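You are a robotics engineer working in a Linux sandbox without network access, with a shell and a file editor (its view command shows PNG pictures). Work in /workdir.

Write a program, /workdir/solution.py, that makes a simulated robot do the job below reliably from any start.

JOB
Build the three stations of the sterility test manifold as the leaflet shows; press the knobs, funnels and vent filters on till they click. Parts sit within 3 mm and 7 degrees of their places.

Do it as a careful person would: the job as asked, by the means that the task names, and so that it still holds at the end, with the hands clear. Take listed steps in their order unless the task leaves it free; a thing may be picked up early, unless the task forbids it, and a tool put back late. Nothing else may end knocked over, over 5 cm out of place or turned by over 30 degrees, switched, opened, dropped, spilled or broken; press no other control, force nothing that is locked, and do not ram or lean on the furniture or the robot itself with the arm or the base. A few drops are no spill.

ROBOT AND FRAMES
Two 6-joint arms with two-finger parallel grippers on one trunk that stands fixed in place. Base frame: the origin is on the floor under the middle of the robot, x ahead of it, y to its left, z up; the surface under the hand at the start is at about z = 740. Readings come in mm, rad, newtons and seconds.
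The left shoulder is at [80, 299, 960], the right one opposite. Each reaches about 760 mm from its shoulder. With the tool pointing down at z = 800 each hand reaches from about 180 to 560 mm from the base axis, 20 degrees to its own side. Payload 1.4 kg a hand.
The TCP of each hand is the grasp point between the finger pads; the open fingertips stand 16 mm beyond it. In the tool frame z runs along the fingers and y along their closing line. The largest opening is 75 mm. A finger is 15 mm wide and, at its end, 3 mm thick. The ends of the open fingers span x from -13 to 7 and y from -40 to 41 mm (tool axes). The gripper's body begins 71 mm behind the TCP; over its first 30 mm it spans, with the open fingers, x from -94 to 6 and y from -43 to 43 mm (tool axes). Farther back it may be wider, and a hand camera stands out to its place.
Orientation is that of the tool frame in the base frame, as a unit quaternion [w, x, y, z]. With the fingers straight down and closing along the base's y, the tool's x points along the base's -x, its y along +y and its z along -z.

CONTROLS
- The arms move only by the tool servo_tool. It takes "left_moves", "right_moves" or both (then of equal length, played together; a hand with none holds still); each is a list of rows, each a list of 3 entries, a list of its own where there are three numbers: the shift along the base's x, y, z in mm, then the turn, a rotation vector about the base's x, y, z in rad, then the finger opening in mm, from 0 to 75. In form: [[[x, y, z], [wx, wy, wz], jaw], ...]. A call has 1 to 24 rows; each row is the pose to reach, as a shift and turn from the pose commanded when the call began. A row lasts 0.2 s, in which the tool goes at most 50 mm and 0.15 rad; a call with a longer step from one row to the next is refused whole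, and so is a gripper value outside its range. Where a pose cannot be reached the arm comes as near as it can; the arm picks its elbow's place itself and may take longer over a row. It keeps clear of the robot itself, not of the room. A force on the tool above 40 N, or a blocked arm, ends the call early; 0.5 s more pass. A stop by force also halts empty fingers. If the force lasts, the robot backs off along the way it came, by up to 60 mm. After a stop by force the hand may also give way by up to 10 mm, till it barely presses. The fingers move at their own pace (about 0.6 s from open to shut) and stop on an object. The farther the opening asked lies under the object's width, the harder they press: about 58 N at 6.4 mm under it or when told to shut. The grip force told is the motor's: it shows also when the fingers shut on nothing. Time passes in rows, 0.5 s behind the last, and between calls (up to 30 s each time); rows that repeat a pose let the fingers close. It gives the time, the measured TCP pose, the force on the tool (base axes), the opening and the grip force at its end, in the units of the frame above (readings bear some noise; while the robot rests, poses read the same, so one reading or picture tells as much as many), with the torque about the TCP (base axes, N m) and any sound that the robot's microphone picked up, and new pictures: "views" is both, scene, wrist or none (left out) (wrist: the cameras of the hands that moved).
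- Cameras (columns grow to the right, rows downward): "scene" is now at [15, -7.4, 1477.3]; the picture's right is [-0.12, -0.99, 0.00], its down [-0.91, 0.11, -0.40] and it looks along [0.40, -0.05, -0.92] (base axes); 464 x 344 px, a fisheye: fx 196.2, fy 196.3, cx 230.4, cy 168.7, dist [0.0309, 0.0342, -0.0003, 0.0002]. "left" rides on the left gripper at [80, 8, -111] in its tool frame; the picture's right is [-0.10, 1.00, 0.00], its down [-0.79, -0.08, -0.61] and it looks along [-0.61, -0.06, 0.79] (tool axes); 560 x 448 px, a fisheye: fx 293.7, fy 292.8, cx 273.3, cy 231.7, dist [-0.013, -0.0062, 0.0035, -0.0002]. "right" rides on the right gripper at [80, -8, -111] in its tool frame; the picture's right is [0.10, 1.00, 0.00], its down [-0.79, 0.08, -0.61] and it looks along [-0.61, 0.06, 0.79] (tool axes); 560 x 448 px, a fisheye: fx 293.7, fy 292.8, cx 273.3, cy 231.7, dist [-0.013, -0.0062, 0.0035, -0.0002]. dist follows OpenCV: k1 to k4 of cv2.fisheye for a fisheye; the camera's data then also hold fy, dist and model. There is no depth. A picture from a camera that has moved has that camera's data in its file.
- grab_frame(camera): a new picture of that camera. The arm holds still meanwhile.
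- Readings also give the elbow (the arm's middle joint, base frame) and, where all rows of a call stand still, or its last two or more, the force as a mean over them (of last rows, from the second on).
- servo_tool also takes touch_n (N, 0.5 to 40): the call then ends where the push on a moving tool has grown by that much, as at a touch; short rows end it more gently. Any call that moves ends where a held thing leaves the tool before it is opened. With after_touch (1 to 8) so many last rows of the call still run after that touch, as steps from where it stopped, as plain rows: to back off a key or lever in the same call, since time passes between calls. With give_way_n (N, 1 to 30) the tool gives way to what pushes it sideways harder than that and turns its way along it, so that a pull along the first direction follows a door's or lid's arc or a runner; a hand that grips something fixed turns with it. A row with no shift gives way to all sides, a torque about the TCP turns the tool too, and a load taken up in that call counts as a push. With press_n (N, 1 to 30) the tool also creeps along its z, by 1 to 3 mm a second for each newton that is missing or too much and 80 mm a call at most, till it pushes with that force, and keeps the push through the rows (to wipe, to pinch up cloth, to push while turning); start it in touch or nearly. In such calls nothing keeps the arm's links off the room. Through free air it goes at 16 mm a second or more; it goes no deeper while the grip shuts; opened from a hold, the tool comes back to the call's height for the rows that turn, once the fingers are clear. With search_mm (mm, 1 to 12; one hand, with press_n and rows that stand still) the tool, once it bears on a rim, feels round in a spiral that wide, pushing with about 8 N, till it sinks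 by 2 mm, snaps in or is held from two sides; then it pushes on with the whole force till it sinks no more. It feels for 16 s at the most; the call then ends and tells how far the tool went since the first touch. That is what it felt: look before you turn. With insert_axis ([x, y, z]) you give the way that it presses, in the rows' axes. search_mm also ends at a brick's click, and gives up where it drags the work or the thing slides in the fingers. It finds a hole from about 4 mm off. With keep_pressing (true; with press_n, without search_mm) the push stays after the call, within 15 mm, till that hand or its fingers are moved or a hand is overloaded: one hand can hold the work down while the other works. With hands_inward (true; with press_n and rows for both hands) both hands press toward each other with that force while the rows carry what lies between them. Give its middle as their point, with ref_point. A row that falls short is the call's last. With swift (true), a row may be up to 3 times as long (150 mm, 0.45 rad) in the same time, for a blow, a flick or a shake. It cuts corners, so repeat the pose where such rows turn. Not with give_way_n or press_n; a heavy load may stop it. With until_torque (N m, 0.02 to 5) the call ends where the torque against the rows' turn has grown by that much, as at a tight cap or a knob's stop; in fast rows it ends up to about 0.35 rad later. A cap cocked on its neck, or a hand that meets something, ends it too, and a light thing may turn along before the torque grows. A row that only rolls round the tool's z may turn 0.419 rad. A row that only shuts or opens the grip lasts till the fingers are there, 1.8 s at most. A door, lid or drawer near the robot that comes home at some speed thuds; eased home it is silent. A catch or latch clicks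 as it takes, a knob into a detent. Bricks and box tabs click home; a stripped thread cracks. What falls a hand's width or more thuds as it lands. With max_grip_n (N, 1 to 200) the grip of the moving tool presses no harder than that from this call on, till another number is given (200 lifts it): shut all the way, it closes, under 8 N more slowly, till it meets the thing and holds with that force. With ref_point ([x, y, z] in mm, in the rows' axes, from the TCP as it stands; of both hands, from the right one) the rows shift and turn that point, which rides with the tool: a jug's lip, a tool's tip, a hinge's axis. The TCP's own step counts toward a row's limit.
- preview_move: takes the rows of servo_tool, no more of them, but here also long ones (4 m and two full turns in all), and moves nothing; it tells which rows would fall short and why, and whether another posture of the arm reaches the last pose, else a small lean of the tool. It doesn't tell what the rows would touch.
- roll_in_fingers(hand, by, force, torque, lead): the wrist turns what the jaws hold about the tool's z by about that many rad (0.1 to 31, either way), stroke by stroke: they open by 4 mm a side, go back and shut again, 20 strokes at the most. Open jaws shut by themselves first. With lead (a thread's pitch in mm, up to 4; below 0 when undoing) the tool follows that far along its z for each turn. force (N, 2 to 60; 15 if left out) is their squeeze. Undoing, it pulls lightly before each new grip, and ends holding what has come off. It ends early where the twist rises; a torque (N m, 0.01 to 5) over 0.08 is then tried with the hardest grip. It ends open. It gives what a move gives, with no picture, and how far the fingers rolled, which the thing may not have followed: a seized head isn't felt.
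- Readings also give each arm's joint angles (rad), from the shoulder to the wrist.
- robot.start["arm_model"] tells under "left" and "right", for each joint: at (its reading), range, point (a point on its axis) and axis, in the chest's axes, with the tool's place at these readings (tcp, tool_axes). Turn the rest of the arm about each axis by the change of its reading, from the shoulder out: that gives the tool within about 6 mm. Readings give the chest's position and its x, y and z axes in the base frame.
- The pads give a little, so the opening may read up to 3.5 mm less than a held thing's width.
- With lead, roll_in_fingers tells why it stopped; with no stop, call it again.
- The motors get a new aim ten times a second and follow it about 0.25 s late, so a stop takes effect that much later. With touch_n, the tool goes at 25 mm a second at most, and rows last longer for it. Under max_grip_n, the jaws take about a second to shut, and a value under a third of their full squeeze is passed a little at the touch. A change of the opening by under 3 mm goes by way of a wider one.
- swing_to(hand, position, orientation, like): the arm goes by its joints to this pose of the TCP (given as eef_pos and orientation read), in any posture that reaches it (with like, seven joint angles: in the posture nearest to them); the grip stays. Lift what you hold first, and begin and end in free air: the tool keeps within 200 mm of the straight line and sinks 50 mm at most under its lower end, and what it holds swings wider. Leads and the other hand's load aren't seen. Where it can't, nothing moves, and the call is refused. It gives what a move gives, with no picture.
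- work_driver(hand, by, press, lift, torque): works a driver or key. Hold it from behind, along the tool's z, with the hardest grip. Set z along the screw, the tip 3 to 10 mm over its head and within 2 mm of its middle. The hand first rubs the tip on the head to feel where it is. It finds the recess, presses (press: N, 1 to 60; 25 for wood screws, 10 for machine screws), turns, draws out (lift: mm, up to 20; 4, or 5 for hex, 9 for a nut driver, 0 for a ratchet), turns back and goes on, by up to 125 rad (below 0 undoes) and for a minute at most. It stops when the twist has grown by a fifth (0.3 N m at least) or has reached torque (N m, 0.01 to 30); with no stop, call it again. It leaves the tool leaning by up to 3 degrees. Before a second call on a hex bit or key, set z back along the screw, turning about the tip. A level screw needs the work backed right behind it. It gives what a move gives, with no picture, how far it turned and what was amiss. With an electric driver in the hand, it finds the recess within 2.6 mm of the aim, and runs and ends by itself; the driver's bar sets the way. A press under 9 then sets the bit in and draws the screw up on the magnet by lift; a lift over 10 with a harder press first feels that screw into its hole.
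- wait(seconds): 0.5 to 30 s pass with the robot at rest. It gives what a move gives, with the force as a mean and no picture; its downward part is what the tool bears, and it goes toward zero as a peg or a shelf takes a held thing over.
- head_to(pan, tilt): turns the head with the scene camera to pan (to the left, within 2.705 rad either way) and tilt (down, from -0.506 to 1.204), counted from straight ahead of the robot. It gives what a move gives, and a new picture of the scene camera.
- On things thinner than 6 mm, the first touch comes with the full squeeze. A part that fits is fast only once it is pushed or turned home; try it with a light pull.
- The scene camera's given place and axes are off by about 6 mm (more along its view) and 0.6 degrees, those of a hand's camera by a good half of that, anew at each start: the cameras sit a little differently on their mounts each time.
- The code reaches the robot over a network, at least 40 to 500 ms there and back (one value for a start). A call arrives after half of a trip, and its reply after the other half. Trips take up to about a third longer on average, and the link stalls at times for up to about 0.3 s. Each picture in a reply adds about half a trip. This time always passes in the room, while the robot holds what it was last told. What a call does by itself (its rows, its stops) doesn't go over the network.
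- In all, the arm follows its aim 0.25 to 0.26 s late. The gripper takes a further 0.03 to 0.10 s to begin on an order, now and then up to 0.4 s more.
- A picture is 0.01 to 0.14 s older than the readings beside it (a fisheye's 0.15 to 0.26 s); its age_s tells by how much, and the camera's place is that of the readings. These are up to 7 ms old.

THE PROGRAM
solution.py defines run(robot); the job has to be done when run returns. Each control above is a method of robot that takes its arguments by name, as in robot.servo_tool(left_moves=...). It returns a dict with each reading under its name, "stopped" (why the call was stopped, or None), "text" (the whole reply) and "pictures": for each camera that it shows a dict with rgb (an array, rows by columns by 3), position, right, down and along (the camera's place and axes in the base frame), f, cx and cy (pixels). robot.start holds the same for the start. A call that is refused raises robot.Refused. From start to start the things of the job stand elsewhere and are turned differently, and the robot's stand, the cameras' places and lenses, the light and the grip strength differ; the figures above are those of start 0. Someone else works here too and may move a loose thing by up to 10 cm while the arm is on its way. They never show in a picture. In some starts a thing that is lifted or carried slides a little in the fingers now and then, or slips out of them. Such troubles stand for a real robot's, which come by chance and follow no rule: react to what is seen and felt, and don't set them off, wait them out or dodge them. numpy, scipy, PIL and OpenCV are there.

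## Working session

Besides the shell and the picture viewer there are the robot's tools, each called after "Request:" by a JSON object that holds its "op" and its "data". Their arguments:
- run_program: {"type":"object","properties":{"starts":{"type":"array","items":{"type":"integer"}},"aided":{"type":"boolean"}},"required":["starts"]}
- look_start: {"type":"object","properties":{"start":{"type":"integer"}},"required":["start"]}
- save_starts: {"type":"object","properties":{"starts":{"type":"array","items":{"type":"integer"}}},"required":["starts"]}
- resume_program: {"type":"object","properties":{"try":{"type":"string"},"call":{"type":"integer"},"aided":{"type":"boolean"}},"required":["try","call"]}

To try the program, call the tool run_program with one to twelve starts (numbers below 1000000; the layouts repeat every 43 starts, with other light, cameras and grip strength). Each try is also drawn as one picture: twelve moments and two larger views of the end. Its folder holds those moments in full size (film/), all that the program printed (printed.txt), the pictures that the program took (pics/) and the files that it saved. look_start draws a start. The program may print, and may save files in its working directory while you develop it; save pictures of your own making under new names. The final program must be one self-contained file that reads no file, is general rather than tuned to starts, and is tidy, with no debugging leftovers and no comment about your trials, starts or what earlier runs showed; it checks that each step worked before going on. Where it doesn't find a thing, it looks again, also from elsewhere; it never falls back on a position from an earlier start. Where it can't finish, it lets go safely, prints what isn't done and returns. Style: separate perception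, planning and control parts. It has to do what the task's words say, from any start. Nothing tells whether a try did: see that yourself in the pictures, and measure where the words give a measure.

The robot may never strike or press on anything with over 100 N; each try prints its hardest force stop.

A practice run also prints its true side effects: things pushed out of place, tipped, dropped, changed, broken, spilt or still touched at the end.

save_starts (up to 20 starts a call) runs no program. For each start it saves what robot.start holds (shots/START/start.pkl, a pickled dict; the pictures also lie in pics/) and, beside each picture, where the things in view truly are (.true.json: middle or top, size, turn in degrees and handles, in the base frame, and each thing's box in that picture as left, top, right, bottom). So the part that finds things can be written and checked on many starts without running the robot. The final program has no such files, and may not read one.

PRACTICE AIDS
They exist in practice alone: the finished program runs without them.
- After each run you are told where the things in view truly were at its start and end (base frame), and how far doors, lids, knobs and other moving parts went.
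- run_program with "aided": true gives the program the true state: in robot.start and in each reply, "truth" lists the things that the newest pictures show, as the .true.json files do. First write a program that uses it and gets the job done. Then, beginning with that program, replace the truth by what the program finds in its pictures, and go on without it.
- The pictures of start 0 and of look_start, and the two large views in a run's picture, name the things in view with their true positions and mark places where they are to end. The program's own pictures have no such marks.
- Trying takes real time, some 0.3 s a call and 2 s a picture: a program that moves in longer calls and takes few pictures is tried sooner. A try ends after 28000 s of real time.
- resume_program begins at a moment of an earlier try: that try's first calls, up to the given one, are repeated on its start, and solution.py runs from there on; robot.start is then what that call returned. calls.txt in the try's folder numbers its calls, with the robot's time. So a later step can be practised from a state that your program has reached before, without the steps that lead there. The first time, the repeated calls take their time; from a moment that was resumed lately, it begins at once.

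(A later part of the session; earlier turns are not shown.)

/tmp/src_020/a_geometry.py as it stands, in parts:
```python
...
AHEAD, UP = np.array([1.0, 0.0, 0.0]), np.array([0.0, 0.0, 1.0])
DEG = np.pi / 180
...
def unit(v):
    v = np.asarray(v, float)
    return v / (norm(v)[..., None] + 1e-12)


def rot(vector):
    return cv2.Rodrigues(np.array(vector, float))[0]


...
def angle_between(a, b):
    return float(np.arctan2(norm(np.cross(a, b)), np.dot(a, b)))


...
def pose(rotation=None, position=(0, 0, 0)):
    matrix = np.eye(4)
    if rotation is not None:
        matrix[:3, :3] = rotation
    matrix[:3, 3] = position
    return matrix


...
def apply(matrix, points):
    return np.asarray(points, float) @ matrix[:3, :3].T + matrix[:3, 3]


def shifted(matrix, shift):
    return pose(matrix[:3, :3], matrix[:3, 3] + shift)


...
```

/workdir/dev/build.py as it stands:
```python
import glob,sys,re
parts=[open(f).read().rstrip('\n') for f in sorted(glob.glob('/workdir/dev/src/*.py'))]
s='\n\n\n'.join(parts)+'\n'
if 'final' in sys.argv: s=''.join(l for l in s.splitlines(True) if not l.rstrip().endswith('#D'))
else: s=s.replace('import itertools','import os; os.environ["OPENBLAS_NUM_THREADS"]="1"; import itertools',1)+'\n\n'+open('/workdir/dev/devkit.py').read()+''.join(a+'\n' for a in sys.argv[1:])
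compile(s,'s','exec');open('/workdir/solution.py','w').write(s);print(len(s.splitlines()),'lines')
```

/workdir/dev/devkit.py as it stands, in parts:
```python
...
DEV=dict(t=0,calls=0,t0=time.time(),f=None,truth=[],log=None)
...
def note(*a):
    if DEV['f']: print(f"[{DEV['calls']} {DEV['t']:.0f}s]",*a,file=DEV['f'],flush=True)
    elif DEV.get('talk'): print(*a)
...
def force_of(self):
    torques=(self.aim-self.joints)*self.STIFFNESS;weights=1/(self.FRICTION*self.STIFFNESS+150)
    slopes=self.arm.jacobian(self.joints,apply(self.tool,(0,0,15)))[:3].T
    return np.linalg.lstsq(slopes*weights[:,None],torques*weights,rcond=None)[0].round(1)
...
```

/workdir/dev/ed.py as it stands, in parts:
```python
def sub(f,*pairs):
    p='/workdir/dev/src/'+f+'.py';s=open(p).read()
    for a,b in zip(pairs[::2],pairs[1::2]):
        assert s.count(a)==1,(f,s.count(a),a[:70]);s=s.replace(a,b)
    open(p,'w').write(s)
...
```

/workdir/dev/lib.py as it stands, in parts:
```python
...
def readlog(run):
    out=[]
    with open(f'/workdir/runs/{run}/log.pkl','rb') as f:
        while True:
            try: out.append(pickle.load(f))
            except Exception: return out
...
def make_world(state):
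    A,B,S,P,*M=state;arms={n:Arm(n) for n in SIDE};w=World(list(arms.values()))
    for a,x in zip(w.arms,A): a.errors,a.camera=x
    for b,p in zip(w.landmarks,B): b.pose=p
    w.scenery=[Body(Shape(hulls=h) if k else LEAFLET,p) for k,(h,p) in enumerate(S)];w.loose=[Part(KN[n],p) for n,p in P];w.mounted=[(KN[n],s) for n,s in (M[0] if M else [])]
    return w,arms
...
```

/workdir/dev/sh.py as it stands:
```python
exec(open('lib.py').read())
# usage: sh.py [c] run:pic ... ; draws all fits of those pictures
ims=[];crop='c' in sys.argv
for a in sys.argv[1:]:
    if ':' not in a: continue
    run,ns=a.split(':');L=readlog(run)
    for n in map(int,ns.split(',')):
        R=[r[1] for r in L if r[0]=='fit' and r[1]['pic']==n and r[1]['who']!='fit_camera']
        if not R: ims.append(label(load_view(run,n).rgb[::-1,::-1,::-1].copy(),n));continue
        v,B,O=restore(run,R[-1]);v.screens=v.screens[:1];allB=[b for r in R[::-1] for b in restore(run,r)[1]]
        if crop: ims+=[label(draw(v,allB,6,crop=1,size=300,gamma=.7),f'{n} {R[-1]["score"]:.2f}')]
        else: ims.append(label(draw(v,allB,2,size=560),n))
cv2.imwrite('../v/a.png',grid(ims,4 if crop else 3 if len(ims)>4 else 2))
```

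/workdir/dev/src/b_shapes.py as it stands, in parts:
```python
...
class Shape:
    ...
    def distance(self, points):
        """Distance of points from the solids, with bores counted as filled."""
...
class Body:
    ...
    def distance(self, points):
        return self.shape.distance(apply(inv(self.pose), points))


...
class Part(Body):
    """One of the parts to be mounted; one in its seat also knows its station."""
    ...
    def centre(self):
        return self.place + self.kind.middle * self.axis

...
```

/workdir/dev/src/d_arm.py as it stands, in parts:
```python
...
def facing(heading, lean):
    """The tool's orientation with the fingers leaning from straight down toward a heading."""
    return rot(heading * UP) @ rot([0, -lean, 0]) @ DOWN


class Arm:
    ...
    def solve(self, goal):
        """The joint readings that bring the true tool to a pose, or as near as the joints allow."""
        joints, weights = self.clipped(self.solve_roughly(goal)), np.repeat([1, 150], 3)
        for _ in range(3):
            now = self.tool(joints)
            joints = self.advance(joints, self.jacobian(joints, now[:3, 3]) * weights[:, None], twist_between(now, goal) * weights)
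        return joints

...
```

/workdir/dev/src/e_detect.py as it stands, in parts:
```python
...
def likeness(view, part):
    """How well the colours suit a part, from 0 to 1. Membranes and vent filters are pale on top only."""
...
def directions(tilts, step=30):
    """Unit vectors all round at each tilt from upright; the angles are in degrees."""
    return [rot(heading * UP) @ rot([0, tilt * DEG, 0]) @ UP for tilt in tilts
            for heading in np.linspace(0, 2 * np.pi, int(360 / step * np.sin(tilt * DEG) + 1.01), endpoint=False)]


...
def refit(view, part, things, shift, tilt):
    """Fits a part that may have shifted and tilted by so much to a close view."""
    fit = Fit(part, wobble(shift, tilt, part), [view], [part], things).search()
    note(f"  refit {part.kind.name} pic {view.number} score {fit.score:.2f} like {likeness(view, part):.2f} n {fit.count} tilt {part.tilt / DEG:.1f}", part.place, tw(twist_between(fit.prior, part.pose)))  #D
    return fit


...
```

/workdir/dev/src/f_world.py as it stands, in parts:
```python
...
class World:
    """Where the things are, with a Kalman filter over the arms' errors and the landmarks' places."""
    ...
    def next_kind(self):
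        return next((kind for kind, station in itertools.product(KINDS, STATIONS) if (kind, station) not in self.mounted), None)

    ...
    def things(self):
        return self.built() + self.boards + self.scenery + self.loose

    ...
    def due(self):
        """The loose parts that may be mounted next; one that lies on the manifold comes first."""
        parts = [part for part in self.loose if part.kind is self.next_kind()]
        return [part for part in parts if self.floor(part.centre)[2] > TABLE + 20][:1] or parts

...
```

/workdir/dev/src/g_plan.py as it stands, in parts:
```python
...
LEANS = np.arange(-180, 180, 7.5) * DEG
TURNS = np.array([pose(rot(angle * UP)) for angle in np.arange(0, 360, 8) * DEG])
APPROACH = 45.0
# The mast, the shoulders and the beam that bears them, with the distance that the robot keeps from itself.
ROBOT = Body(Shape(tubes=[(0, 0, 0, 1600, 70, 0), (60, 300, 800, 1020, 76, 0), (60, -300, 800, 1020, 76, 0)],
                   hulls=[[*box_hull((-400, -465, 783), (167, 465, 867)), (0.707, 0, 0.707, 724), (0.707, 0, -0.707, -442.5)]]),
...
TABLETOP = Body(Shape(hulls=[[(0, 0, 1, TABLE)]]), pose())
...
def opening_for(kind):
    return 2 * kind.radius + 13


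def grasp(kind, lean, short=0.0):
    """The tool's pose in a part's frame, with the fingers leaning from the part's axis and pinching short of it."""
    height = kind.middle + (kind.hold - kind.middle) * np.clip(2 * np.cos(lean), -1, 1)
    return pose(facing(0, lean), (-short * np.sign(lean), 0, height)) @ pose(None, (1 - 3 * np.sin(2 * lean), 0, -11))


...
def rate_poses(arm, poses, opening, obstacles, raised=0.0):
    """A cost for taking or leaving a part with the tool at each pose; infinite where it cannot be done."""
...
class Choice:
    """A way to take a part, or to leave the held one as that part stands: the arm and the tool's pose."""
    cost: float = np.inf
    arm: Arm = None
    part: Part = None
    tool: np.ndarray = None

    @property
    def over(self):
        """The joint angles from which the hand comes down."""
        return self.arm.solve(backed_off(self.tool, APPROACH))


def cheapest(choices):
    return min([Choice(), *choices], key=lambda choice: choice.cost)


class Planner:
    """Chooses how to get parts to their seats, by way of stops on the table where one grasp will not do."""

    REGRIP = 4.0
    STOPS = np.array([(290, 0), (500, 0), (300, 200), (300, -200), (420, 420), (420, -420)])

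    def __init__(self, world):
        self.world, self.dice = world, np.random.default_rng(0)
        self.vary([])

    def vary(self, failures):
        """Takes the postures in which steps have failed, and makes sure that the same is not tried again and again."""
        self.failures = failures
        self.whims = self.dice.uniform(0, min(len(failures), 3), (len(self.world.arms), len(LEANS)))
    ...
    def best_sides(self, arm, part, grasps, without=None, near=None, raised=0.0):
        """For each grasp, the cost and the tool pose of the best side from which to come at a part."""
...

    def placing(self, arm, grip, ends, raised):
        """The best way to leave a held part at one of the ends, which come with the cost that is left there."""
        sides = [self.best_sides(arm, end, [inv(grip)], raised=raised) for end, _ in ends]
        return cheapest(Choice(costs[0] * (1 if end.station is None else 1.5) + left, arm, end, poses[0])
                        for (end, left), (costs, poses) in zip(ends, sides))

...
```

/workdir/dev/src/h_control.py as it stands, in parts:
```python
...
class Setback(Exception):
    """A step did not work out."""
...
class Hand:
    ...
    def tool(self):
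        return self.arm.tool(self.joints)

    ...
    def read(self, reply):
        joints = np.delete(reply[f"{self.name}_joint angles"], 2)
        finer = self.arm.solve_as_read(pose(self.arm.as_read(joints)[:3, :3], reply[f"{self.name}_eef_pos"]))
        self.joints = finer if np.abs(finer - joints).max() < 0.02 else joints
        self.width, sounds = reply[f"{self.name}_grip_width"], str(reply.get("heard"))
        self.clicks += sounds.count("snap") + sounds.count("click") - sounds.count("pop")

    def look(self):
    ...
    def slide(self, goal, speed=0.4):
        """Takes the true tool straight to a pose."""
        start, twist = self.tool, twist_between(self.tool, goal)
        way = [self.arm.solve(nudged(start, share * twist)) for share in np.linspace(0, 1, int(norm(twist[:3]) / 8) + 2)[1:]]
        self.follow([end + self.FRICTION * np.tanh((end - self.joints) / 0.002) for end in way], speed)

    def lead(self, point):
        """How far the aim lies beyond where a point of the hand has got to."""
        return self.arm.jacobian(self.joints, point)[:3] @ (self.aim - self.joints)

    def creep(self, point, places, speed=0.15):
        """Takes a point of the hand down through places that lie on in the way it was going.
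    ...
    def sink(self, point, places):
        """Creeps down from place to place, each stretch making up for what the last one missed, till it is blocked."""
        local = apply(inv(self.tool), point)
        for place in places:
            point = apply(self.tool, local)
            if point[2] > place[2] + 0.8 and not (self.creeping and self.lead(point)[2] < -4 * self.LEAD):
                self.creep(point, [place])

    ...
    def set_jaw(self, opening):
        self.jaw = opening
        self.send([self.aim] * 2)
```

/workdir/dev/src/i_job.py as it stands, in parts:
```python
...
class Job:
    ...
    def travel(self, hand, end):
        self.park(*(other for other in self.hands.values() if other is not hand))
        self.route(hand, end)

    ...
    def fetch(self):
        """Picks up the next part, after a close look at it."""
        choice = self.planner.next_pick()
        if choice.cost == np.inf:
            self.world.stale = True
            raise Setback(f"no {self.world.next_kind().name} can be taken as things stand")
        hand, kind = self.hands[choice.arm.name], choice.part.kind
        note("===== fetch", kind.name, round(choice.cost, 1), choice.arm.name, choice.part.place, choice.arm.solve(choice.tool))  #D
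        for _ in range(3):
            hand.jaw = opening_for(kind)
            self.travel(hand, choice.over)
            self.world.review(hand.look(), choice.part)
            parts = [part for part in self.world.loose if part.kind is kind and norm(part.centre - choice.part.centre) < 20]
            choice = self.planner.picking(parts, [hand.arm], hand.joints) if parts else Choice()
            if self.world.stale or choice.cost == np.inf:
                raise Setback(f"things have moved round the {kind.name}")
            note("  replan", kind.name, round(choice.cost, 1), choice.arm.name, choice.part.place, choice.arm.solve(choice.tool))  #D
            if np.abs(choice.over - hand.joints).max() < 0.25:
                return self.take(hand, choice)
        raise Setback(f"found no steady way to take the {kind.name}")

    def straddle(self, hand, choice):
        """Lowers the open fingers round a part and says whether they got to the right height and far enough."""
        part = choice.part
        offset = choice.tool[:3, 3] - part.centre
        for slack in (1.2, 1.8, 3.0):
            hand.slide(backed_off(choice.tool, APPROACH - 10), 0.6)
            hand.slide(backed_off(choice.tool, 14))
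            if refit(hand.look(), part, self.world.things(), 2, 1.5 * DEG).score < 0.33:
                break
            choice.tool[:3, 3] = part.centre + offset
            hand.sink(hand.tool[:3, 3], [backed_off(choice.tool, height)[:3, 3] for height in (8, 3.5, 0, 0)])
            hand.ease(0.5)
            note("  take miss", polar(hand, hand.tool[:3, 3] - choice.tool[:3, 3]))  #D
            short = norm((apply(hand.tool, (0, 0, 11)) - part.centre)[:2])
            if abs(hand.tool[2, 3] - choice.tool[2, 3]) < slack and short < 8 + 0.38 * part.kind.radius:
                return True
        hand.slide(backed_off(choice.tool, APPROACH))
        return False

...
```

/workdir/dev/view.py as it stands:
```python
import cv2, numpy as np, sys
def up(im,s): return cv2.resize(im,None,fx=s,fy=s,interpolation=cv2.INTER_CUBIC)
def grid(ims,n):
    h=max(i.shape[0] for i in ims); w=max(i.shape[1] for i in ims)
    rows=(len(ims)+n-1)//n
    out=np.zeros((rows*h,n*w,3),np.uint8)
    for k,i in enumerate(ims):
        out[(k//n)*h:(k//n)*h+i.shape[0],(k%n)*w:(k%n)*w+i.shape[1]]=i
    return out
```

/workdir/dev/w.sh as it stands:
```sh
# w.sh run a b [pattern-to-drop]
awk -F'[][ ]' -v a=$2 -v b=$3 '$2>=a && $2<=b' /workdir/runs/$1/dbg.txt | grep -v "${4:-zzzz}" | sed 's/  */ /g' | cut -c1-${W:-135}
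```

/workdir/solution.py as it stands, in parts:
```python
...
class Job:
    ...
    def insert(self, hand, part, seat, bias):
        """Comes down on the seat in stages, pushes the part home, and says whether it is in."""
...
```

View /workdir/v/a.png

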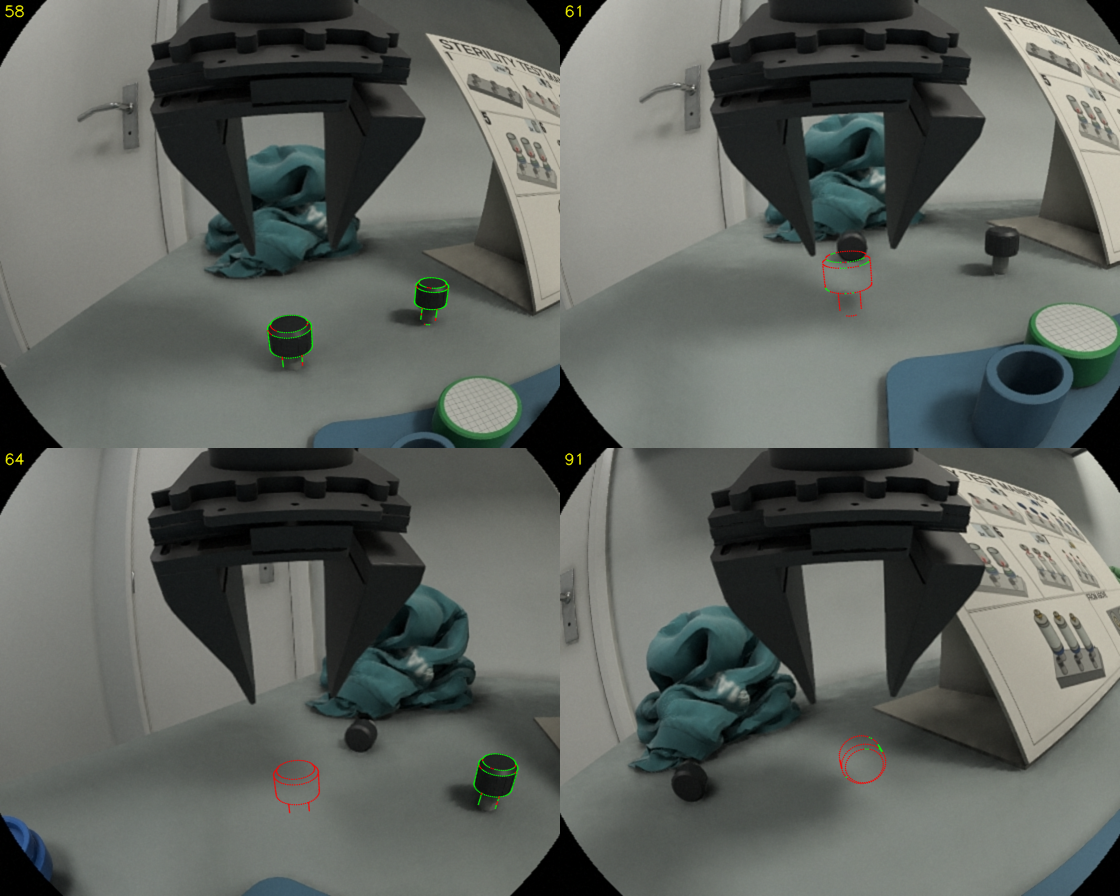

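```bash
cd /workdir/dev; cat ed.py; cp -r src /tmp/src_before_rake; cat > /tmp/x.py <<'EOF'
exec(open('ed.py').read())
sub('g_plan.py','''    part: Part = None
    tool: np.ndarray = None
''','''    part: Part = None
    tool: np.ndarray = None
    stroke: np.ndarray = None  # along which the fingertips draw a part that they cannot grip
''',
'''    def placing(self, arm, grip, ends, raised):''','''    def raking(self):
        """The best way to draw a part that is due to where it can be gripped, with the shut fingertips behind or on it."""
        tips = TURNS @ np.array([pose(facing(0, lean * DEG) @ rot(roll * DEG * UP)) @ pose(None, -FINGERTIP)
                                 for lean in range(0, 70, 4) for roll in (-90, 0, 90)])[:, None]
        choices = []
        for arm, part, way in itertools.product(self.world.arms, self.world.due(), directions([90])):
            obstacles, edges = self.obstacles(part), apply(part.pose, part.shape.points)
            moved = Part(part.kind, shifted(part.pose, self.STROKE * way))
            left = self.best_sides(arm, moved, [grasp(part.kind, lean) for lean in LEANS], part)[0].min()
            if left == np.inf or any(body.distance(edges + self.STROKE * way + 4 * UP).min() < 0 for body in obstacles[1:]):
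                continue
            for share in (1, 0.5, 0):
                back = share * (((part.centre - edges) @ way).max() + 7)
                stroke = (self.STROKE + back) * way
                poses = pose(None, np.r_[part.centre[:2], edges[:, 2].max()] - back * way) @ tips.reshape(-1, 4, 4)
                costs = sum(rate_poses(arm, pose(None, shift) @ poses, 0, obstacles) for shift in (0 * UP, stroke - 8 * UP))
                choices.append(Choice(left + costs.min() / 2 + 30 * (1 - share), arm, part, poses[costs.argmin()], stroke))
        return cheapest(choices)

    def placing(self, arm, grip, ends, raised):''',
'''    REGRIP = 4.0
''','''    REGRIP = 4.0
    STROKE = 45.0
''',
'''APPROACH = 45.0
''','''APPROACH = 45.0
FINGERTIP = np.array([0.0, 0.0, 15.0])
''')
sub('i_job.py','''        if choice.cost == np.inf:
            self.world.stale = True
            raise Setback(f"no {self.world.next_kind().name} can be taken as things stand")
        hand, kind''','''        if choice.cost == np.inf:
            self.world.stale = True
            self.rake()
            raise Setback(f"no {self.world.next_kind().name} can be gripped where it lies")
        hand, kind''',
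'''    def straddle(self, hand, choice):''','''    def rake(self):
        """Draws a part that is due toward where it can be gripped, if a close look shows it and there is a way."""
        choice = self.planner.raking()
        if choice.cost == np.inf:
            return
        hand, part = self.hands[choice.arm.name], choice.part
        note("===== rake", round(choice.cost, 1), choice.arm.name, part.centre, choice.stroke, choice.arm.solve(choice.tool))  #D
        offset, hand.jaw = choice.tool[:3, 3] - part.centre, opening_for(part.kind)
        self.travel(hand, hand.arm.solve(shifted(choice.tool, 30 * UP)))
        view = hand.look()
        if refit(view, part, self.world.things(), (5, 5, 3), 7 * DEG).score * likeness(view, part) < 0.36:
            return
        choice.tool[:3, 3] = part.centre + offset
        top = apply(choice.tool, FINGERTIP)
        hand.set_jaw(2)
        hand.slide(shifted(choice.tool, 14 * UP))
        hand.sink(apply(hand.tool, FINGERTIP), [top + height * UP for height in (6, 0, -4, -8, -8)])
        tip = apply(hand.tool, FINGERTIP)
        note("  rake down", tip - top, force_of(hand)); hand.look()  #D
        hand.creep(tip, [tip + choice.stroke])
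        note("  raked", apply(hand.tool, FINGERTIP) - top, force_of(hand)); hand.look()  #D
        hand.slide(shifted(hand.tool, APPROACH * UP))

    def straddle(self, hand, choice):''')
EOF
python3 - < /tmp/x.py; cat >> devkit.py <<'EOF'
DEV['mounted']=[]
_winit=World.__init__
def _preset(self,arms): _winit(self,arms);self.mounted=list(DEV['mounted'])
World.__init__=_preset
EOF
cat p1.py; cat lib.py | head -60
```

```text
def sub(f,*pairs):
    p='/workdir/dev/src/'+f+'.py';s=open(p).read()
    for a,b in zip(pairs[::2],pairs[1::2]):
        assert s.count(a)==1,(f,s.count(a),a[:70]);s=s.replace(a,b)
    open(p,'w').write(s)
def between(f,a,b,new):
    p='/workdir/dev/src/'+f+'.py';s=open(p).read();assert s.count(a)==1,(f,a);i=s.index(a);j=s.index(b,i) if b else len(s)
    open(p,'w').write(s[:i]+new+s[j:])
exec(open('lib.py').read())
_n=note
def note(*a):
    if 'no clear' in str(a[0]): print('[NOPATH %.0f]'%a[1],end='')
def simulate(w):
    P=Planner(w);J={a:a.solve_as_read(pose(facing(a.side*50*DEG,0),(270,a.side*540,980))) for a in w.arms}
    for n in range(30):
        kind=w.next_kind()
        if not kind: break
        parts=[p for p in w.loose if p.kind is kind];c=P.picking(parts,w.arms) if parts else Choice()
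        if c.cost==np.inf:
            print(f'\n  STUCK {kind.name}',[(p.centre.round(),round(p.tilt/DEG)) for p in parts]);
            if parts: w.loose.remove(parts[0])
            w.mounted.append((kind,w.free_seats(kind)[0].station));continue
        a=c.arm;j=a.solve(backed_off(c.tool,APPROACH));find_path(a,J[a],j,hand_balls(opening_for(kind)),P.obstacles())
        grip=inv(c.tool)@c.part.pose;w.loose.remove(c.part);d=P.delivery(a,kind,grip,True)
        if d.cost==np.inf: print('NOPLACE');break
        J[a]=a.solve(shifted(d.tool,(40+kind.depth)*UP));find_path(a,a.solve(shifted(c.tool,35*UP)),J[a],np.vstack([hand_balls(2*kind.radius),load_balls(kind,grip)]),P.obstacles())
        sl=lambda t:round(angle_between(-t[:3,2],UP)/DEG)
        print(f"{kind.name.split()[-1 if kind is not VENT else 0][:2]}{a.name[0].upper()}{c.cost:.0f}"+(f"(t{c.part.tilt/DEG:.0f} s{sl(c.tool)}>{sl(d.tool)})" if c.cost>4 else '')+('' if d.part.station is not None else f'STOP{d.part.centre[:2].round()}t{d.part.tilt/DEG:.0f}'),end=' ')
        if d.part.station is None: w.loose.append(d.part)
        else: w.mounted.append((kind,d.part.station))
if __name__=='__main__':
  for s in sys.argv[1:]:
    t0=time.time();print('start',s,end=': ');simulate(make_world(pickle.load(open(f'/tmp/world{s}.pkl','rb')))[0]);print(round(time.time()-t0),'s')
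import glob,os
os.environ['OPENBLAS_NUM_THREADS']='1'
for _f in sorted(glob.glob('/workdir/dev/src/*.py')):
    exec(compile(open(_f).read(),_f,'exec'))
exec(open('/workdir/dev/devkit.py').read())
from view import up, grid
np.set_printoptions(precision=2,suppress=True,linewidth=220)
def snaps(run):
    L=pickle.load(open(f'/workdir/runs/{run}/log.pkl','rb'))
    return [dict(d,cam=list(d['pictures'])[0],P=list(d['pictures'].values())[0]) for k,d in L if k=='snap']
def draw(view,bodies,s=2,flip=True,crop=None,others=None,size=None,gamma=1):
    im=up((255*(view.rgb[:,:,::-1]/255.)**gamma).astype(np.uint8),s);allp=[]
    for b in bodies:
        o=Outline(view,b,bodies if others is None else others)
        if not len(o): continue
        o.find_edges(3);m,w=o.misses(0.8);allp.append(o.pixels)
        for p,k in zip(o.pixels,w):
            cv2.circle(im,tuple(np.round(((p+.5)*s-.5)*16).astype(int)),12 if s<5 else 20,(0,255,0) if k>.5 else (0,0,255),-1,cv2.LINE_AA,4)
    if crop is not None and allp:
        p=np.vstack(allp) if crop=='all' else allp[0];c=(p.max(0)+p.min(0))/2*s;r=int(((p.max(0)-p.min(0)).max()/2+8)*s)
        im=cv2.getRectSubPix(im,(2*r,2*r),tuple(map(float,c)))
    if size: im=cv2.resize(im,(size,size*im.shape[0]//im.shape[1]),interpolation=cv2.INTER_AREA)
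    return im[::-1,::-1].copy() if flip else im
def label(im,t): return cv2.putText(im,str(t),(4,16),0,.5,(0,255,255),1,cv2.LINE_AA)
def readlog(run):
    out=[]
    with open(f'/workdir/runs/{run}/log.pkl','rb') as f:
        while True:
            try: out.append(pickle.load(f))
            except Exception: return out
_PICS={}
def picmap(run):
    if run not in _PICS:
        fs=sorted([f for f in glob.glob(f'/workdir/runs/{run}/pics/*.png') if '/000_' not in f],key=lambda f:int(os.path.basename(f).split('_')[0]))
        _PICS[run]=dict(zip([r[1] for r in readlog(run) if r[0]=='call' and r[2] in ('grab_frame','head_to')],fs))
    return _PICS[run]
def load_pic(run,n):
    f=picmap(run)[n];P=json.load(open(f[:-4]+'.json'));P['rgb']=cv2.imread(f)[:,:,::-1];return P
def load_view(run,n):
    v=View(load_pic(run,n));v.number=n;return v
SHAPES={**{k.name:k.shape for k in KINDS},'manifold':MANIFOLD,**{n+' board':b for n,b in BOARDS.items()}}
def restore(run,r):
    v=load_view(run,r['pic']);v.pose=r['cam']
    v.screens=[Body(SHAPES[n] if n!='?' else gripper_shapes(SIDE[r['hand']],r['width'])[1],p) for n,p in r['screens']]
    return v,[Body(SHAPES[n],p) for n,p in r['bodies'] if n!='?'],[Body(SHAPES[n],p) for n,p in r['others'] if n!='?']
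SV=[1,4,6,8,12,15,16,17,18,20,23,27]
def all_truth(run):
    T=[]
    for r in readlog(run):
        if r[0]=='call':
            for t in r[4].get('truth',[]): T=[o for o in T if o['name']!=t['name'] or norm(np.subtract(o['centre'],t['centre']))>15]+[t]
    return T
KN={k.name:k for k in KINDS}
def make_world(state):
    A,B,S,P,*M=state;arms={n:Arm(n) for n in SIDE};w=World(list(arms.values()))
    for a,x in zip(w.arms,A): a.errors,a.camera=x
    for b,p in zip(w.landmarks,B): b.pose=p
    w.scenery=[Body(Shape(hulls=h) if k else LEAFLET,p) for k,(h,p) in enumerate(S)];w.loose=[Part(KN[n],p) for n,p in P];w.mounted=[(KN[n],s) for n,s in (M[0] if M else [])]
    return w,arms
def start_truth(s):Traceback (most recent call last):
  File "<stdin>", line 2, in <module>
  File "<string>", line 2, in sub
FileNotFoundError: [Errno 2] No such file or directory: '/workdir/dev/src/g_plan.py.py'
```

```bash
cd /workdir/dev; sed -i "s/sub('\([a-z_]*\)\.py'/sub('\1'/" /tmp/x.py; python3 - < /tmp/x.py; cat > p5.py <<'EOF'
exec(open('lib.py').read())
for run,call in (('025_start65',120),('024_start44',883),('024_start61',202)):
    st=[r for r in readlog(run) if r[0]=='world' and r[1]<=call][-1][2]
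    w,arms=make_world(st);P=Planner(w);t0=time.time();c=P.raking()
    print(run,[p.centre for p in w.due()],round(time.time()-t0,1),c.cost)
    if c.arm: print('  ',c.arm.name,apply(c.tool,FINGERTIP),c.stroke,'slant',angle_between(-c.tool[:3,2],UP)/DEG,c.arm.solve(c.tool))
EOF
python3 p5.py
```

```text
025_start65 [array([776.05, 416.1 , 753.1 ])] 1.0 14.168064563540504
   left [805.14 408.93 765.58] [-72.78  17.94   0.  ] slant 59.99999999999999 [-0.14  1.47  0.7  -0.1   1.84  1.73]
024_start44 [array([ 504.52, -192.82,  752.48])] 2.0 6.480818105683651
   right [ 524.37 -197.71  763.42] [-63.54  15.66   0.  ] slant 16.0 [0.07 0.92 1.33 0.72 1.31 0.58]
024_start61 [array([673.2 ,  21.48, 749.34])] 0.5 inf
```

```bash
cd /workdir/dev; python3 build.py "DEV['limit']=560" "DEV['mounted']=[(KNOB,-85.0),(KNOB,0.0)]" && python3 smoke.py 019_start18 85 | tail -3
```

```text
1944 lines
unused {'__len__', '__getattr__', 'DEV_COUNT', 'truth_part', '_', 'json'}
odd attrs {'wait', 'f_code', 'product', 'flush', 'process_time', '_getframe', 'co_name', 'environ', 'head_to', 'servo_tool', 'grab_frame'}
replayed 70
```

Request:
{"op": "resume_program", "data": {"try": "025_start65", "call": 88}}

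```text
start 65: the program ran to its end; ended at 597 s after 146 calls; force stops 0; side effects: none; picture: runs/026_start65/film.png
truly, at the start (base frame, mm): filter manifold middle [548.0, 12.0, 766.0], turned -88.0 degrees; filter base middle [529.0, 463.0, 758.0], turned 130.0 degrees; membrane disc middle [618.0, 330.0, 753.0], turned -177.0 degrees; funnel lid middle [422.0, -79.0, 752.0], turned 173.0 degrees; filter base middle [348.0, 410.0, 758.0], turned 50.0 degrees; membrane disc middle [553.0, 267.0, 753.0], turned 159.0 degrees; funnel lid middle [368.0, -242.0, 756.0], turned 169.0 degrees; filter base middle [416.0, 40.0, 758.0], turned -127.0 degrees; membrane disc middle [359.0, 228.0, 747.0], turned -139.0 degrees; funnel lid middle [348.0, -346.0, 752.0], turned 135.0 degrees; valve knob middle [533.0, 200.0, 761.0], turned -18.0 degrees; filter funnel middle [685.0, -261.0, 774.0], turned -89.0 degrees; vent filter middle [523.0, -272.0, 758.0], turned 34.0 degrees; valve knob middle [725.0, 314.0, 755.0], turned 156.0 degrees; filter funnel middle [671.0, -423.0, 774.0], turned -104.0 degrees; vent filter middle [476.0, -465.0, 752.0], turned 42.0 degrees
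truly, at the end (base frame, mm): filter manifold middle [548.0, 12.0, 766.0], turned -88.0 degrees; filter base middle [529.0, 463.0, 758.0], turned 130.0 degrees; membrane disc middle [618.0, 330.0, 753.0], turned -177.0 degrees; funnel lid middle [422.0, -79.0, 752.0], turned 173.0 degrees; filter base middle [348.0, 410.0, 758.0], turned 50.0 degrees; membrane disc middle [553.0, 267.0, 753.0], turned 159.0 degrees; funnel lid middle [368.0, -242.0, 756.0], turned 169.0 degrees; filter base middle [416.0, 40.0, 758.0], turned -127.0 degrees; membrane disc middle [359.0, 228.0, 747.0], turned -139.0 degrees; funnel lid middle [348.0, -346.0, 752.0], turned 135.0 degrees; filter funnel middle [685.0, -261.0, 774.0], turned -89.0 degrees; vent filter middle [523.0, -272.0, 758.0], turned 34.0 degrees; valve knob middle [500.0, 10.0, 787.0], turned 139.0 degrees; filter funnel middle [671.0, -423.0, 774.0], turned -104.0 degrees; vent filter middle [476.0, -465.0, 752.0], turned 42.0 degrees; valve knob middle [503.0, -75.0, 787.0], turned -72.0 degrees
things have moved round the valve knob
no valve knob can be gripped where it lies
not done: the filter base of station 1
not done: the filter base of station 2
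not done: the filter base of station 3
not done: the membrane disc of station 1
not done: the membrane disc of station 2
not done: the membrane disc of station 3
not done: the filter funnel of station 1
not done: the filter funnel of station 2
not done: the filter funnel of station 3
not done: the funnel lid of station 1
not done: the funnel lid of station 2
not done: the funnel lid of station 3
not done: the vent filter of station 1
not done: the vent filter of station 2
not done: the vent filter of station 3
```

```bash
cd /workdir/dev; sh w.sh 026_start65 20 170 "overview\|board\|register\|held pic\|stage\|entered\|slid\|pressed\|audit\|found [flmv][^a]" | head -50
```

```text
[29 258s] found valve knob ['[776. 418. 753.] t70 s0.65 e4.9']
[29 258s] ===== fetch valve knob 26.4 left [796.42 421.59 744.78] [-0.07 1.44 0.72 -0.11 1.8 -0.53]
[32 296s] refit valve knob pic 32 score 0.59 like 1.00 n 171 tilt 90.4 [799.32 415.06 754.89] [ 2.91 -6.53 10.12 1.39 -20.54 -6.62]
[32 296s] found valve knob ['[776. 414. 755.] t91 s0.59 e4.5']
[32 296s] SETBACK things have moved round the valve knob
[32 296s] ===== rake 13.8 left [775.99 413.56 755.16] [-72.87 17.96 0. ] [-0.14 1.47 0.7 -0.1 1.85 1.73]
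[35 308s] refit valve knob pic 35 score 0.53 like 1.00 n 170 tilt 90.6 [800.53 417.33 754.62] [ 2.09 2.38 -1.09 -0.05 0.8 -0.04]
[40 315s] rake down [ 0.52 -1.33 -2.64] [ 8.3 1.9 -4.4]
[44 328s] raked [-69.76 13.88 -5.87] [-6.3 -0.3 2.5]
[46 330s] SETBACK no valve knob can be gripped where it lies
[75 400s] found valve knob ['[751. 419. 750.] t178 s0.60 e5.3']
[75 400s] ===== fetch valve knob 25.9 left [750.12 419.06 772.12] [-0.21 1.41 0.63 0.18 1.39 -0.17]
[78 438s] refit valve knob pic 78 score 0.55 like 1.00 n 205 tilt 179.2 [752.35 415.39 772.87] [ 2.23 -3.67 0.75 -0.52 1.52 -0.01]
[78 438s] found valve knob ['[752. 415. 751.] t180 s0.55 e4.3']
[78 438s] replan valve knob 27.7 left [751.89 415.51 773.02] [-0.2 1.38 0.69 0.13 1.42 -0.12]
[81 450s] refit valve knob pic 81 score 0.41 like 1.00 n 186 tilt 178.4 [750.46 415.64 773.39] [-1.42 0.13 0.37 0.94 -1.15 0.01]
[85 456s] take miss [ 2.09 -1.58 3.57]
[88 459s] refit valve knob pic 88 score 0.49 like 1.00 n 191 tilt 178.3 [750.4 416.3 773.14] [-0.07 0.66 -0.25 0.06 -0.09 0. ]
[92 466s] take miss [ 3.76 -0.04 5.54]
[95 469s] refit valve knob pic 95 score 0.43 like 1.00 n 188 tilt 177.9 [749.66 416.93 773.34] [-0.73 0.63 0.2 0.15 -0.31 0. ]
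[100 476s] take miss [ 0.39 -2.2 -2.38]
[101 477s] closed 22.4 24.1
[102 479s] ===== deliver 17.3 None [336.09 142.84 752.05] [ 0.86 0.93 1.69 0.94 2.1 -0.75] slant 38
[109 505s] set down [-0.02 0.94 1.24] [ 0.6 0.6 -3.7]
[112 509s] ===== fetch valve knob 10.4 left [336.09 142.84 752.05] [ 0.47 0.38 2.31 0.28 1.38 -1.25]
[114 520s] refit membrane disc pic 114 score 0.67 like 1.00 n 186 tilt 0.8 [360.63 225.15 738.76] [ 1.48 -1.07 -1.1 -0.2 -0.45 0.01]
[114 520s] refit valve knob pic 114 score 0.57 like 1.00 n 168 tilt 81.1 [335.64 137.26 748.57] [-0.46 -5.58 -3.48 8.73 -1.54 -0.59]
[114 520s] found valve knob ['[340. 160. 753.] t68 s0.65 e5.2', '[498. -63. 782.] t79 s0.54 e2.3']
[114 520s] replan valve knob 7.4 left [336.27 139.2 744.38] [0.05 0.6 2.24 0.34 1.09 1.45]
[117 541s] refit membrane disc pic 117 score 0.65 like 1.00 n 209 tilt 1.6 [359.95 226.9 739.41] [-0.68 1.75 0.65 1.88 0.85 -0.02]
[117 541s] refit valve knob pic 117 score 0.56 like 1.00 n 182 tilt 67.3 [335.56 139.92 742.65] [-0.71 0.73 -1.73 0.41 0.19 -0.62]
[117 541s] found valve knob ['[339. 160. 751.] t67 s0.56 e4.2']
[117 541s] replan valve knob 6.0 left [335.63 140.04 741.75] [0.05 0.62 2.22 0.36 1.1 1.44]
[120 547s] refit valve knob pic 120 score 0.54 like 1.00 n 178 tilt 66.5 [334.5 139.83 742.36] [-1.13 -0.21 0.61 0.36 -0.31 0.55]
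[124 553s] take miss [ 1.26 -1.16 0.64]
[125 554s] closed 22.4 24.1
[126 556s] ===== deliver 1.7 85.0 [502.78 -76.82 770.5 ] [0.73 0.9 1.32 0.24 1.62 0.06] slant 38
[140 584s] EXTRA {'heard': 'snap'}
[144 590s] refit valve knob pic 144 score 0.61 like 1.00 n 153 tilt 1.4 [500.83 -76.4 770.97] [-0.69 0.59 0.47 0.78 1.16 0. ]
[144 590s] CHECK valve knob home True clicked 1
```

```bash
cd /workdir/dev; python3 sh.py 026_start65:35,41,45,78
```

```text
(no output)
```

View /workdir/v/a.png

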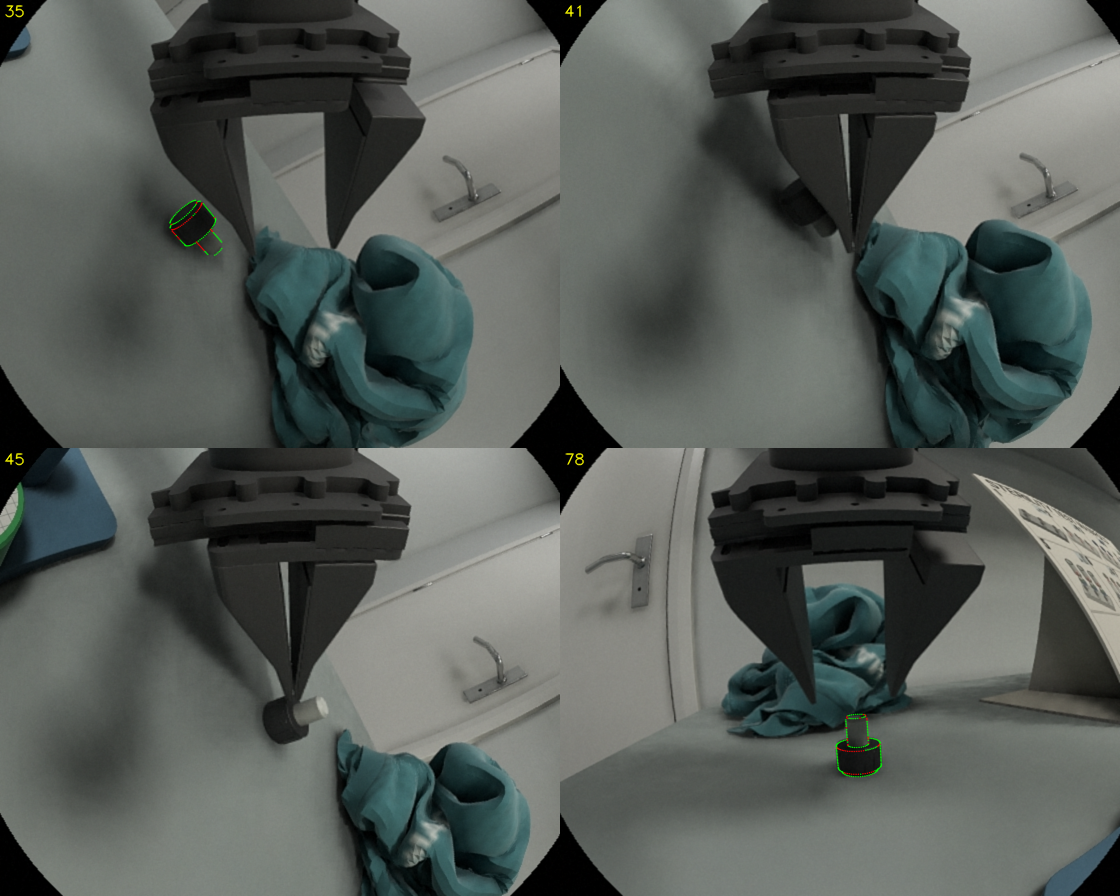

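```bash
cd /workdir/dev; cat > /tmp/x.py <<'EOF'
exec(open('ed.py').read())
sub('g_plan','''            if left == np.inf or any(body.distance(edges + self.STROKE * way + 4 * UP).min() < 0 for body in obstacles[1:]):
                continue
''','''            swept = np.vstack([edges + share * self.STROKE * way + 3 * UP for share in (0.15, 0.5, 1)])
            if left == np.inf or any(body.distance(swept).min() < 0 for body in obstacles if body is not TABLETOP):
                continue
''')
sub('i_job','''            self.rake()
''','''            if len(self.failures) > 1:
                self.rake()
''','''        tip = apply(hand.tool, FINGERTIP)
        note("  rake down", tip - top, force_of(hand)); hand.look()  #D
        hand.creep(tip, [tip + choice.stroke])
''','''        note("  rake down", apply(hand.tool, FINGERTIP) - top, force_of(hand)); hand.look()  #D
        for _ in range(4):
            tip = apply(hand.tool, FINGERTIP)
            if hand.lead(tip) @ unit(choice.stroke) < 9:
                hand.creep(tip, [tip + choice.stroke / 4])
''')
EOF
python3 - < /tmp/x.py; python3 build.py "DEV['limit']=2900" "DEV['mounted']=[s for s in itertools.product(KINDS,STATIONS)][:-1]" && python3 smoke.py 019_start18 85 | tail -1
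```

```text
1948 lines
replayed 70
```

Request:
{"op": "resume_program", "data": {"try": "024_start44", "call": 851}}

```text
start 44: the program ran to its end; ended at 2595 s after 260 calls; force stops 0; side effects: none; picture: runs/027_start44/film.png
truly, at the start (base frame, mm): filter manifold middle [507.0, -50.0, 766.0], turned 90.0 degrees; filter base middle [593.0, 359.0, 758.0], turned -171.0 degrees; membrane disc middle [290.0, 228.0, 747.0], turned 148.0 degrees; funnel lid middle [322.0, -178.0, 752.0], turned 78.0 degrees; filter base middle [449.0, 125.0, 764.0], turned -175.0 degrees; membrane disc middle [512.0, 409.0, 747.0], turned -164.0 degrees; funnel lid middle [296.0, -61.0, 752.0], turned -84.0 degrees; filter base middle [384.0, 400.0, 757.0], turned 65.0 degrees; membrane disc middle [416.0, 261.0, 753.0], turned 88.0 degrees; funnel lid middle [291.0, -386.0, 752.0], turned 174.0 degrees; valve knob middle [280.0, 103.0, 755.0], turned -39.0 degrees; filter funnel middle [635.0, -443.0, 774.0], turned 123.0 degrees; vent filter middle [304.0, -300.0, 752.0], turned -21.0 degrees; valve knob middle [335.0, 29.0, 755.0], turned 111.0 degrees; filter funnel middle [494.0, -344.0, 780.0], turned 28.0 degrees; vent filter middle [450.0, -265.0, 758.0], turned 35.0 degrees
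truly, at the end (base frame, mm): filter manifold middle [507.0, -50.0, 766.0], turned 90.0 degrees; funnel lid middle [497.0, 35.0, 875.0], turned 136.0 degrees; funnel lid middle [497.0, -135.0, 875.0], turned -115.0 degrees; filter base middle [497.0, -135.0, 791.0], turned -51.0 degrees; funnel lid middle [497.0, -49.0, 875.0], turned -100.0 degrees; valve knob middle [555.0, -135.0, 787.0], turned -86.0 degrees; filter funnel middle [497.0, -49.0, 835.0], turned 140.0 degrees; vent filter middle [497.0, -49.0, 891.0], turned 18.0 degrees; filter funnel middle [497.0, 35.0, 835.0], turned -154.0 degrees; vent filter middle [497.0, 35.0, 891.0], turned 146.0 degrees; filter funnel middle [497.0, -135.0, 835.0], turned -126.0 degrees; vent filter middle [497.0, -135.0, 891.0], turned -123.0 degrees; filter funnel board middle [460.0, -330.0, 747.0], turned -90.0 degrees; filter base board middle [466.0, 234.0, 753.0], turned -92.0 degrees
things have moved round the vent filter
no vent filter can be gripped where it lies
no vent filter can be gripped where it lies
no vent filter can be gripped where it lies
```

```bash
cd /workdir/dev; grep "rake\|found vent\|SETBACK\|CHECK" ../runs/027_start44/dbg.txt | cut -c1-150; python3 build.py final; grep -n "note(\|DEV\|dump(\|keep_\|Spy\|dev_\|#D\|sys\.\|open(" ../solution.py; awk 'length>135' ../solution.py | wc -l; python3 -c "
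import sys; sys.path.insert(0,'/workdir'); import solution; print('ok')"
```

```text
[29 1981s] found vent filter []
[55 2048s] found vent filter ['[ 498. -194.  752.] t35 s0.51 e7.0']
[57 2066s] found vent filter ['[ 498. -194.  752.] t33 s0.54 e4.7']
[57 2066s] SETBACK things have moved round the vent filter
[57 2066s] SETBACK no vent filter can be gripped where it lies
[86 2144s] found vent filter ['[ 499. -193.  752.] t36 s0.52 e6.5']
[86 2144s] ===== rake 6.5 right [ 499.1  -193.34  751.75] [-63.46  15.64   0.  ] [0.07 0.93 1.33 0.72 1.3  0.58]
[94 2168s]   rake down [-0.01  0.02 -8.84] [-0.3  0.2 -3.4]
[98 2176s]   raked [-34.52   8.7  -10.  ] [-1.5  0.8 -2.5]
[100 2178s] SETBACK no vent filter can be gripped where it lies
[129 2256s] found vent filter ['[ 468. -187.  752.] t33 s0.58 e8.3']
[155 2322s] found vent filter ['[ 468. -187.  752.] t33 s0.59 e8.5']
[155 2322s] ===== rake 2.7 right [ 468.07 -187.1   751.83] [-64.13  15.81   0.  ] [0.08 0.81 1.54 0.62 1.31 0.6 ]
[163 2354s]   rake down [-0.37  0.92 -7.59] [-0.1 -0.5 -1.2]
[168 2363s]   raked [-57.93  14.87  -8.78] [-0.8  0.3 -1.3]
[170 2365s] SETBACK no vent filter can be gripped where it lies
[199 2445s] found vent filter ['[ 422. -168.  752.] t34 s0.65 e10.2']
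[225 2513s] found vent filter ['[ 422. -168.  752.] t34 s0.64 e10.1']
[228 2538s] found vent filter ['[ 422. -170.  749.] t31 s0.57 e5.0']
[258 2588s]   CHECK vent filter home True clicked 1
1836 lines
0
ok
```

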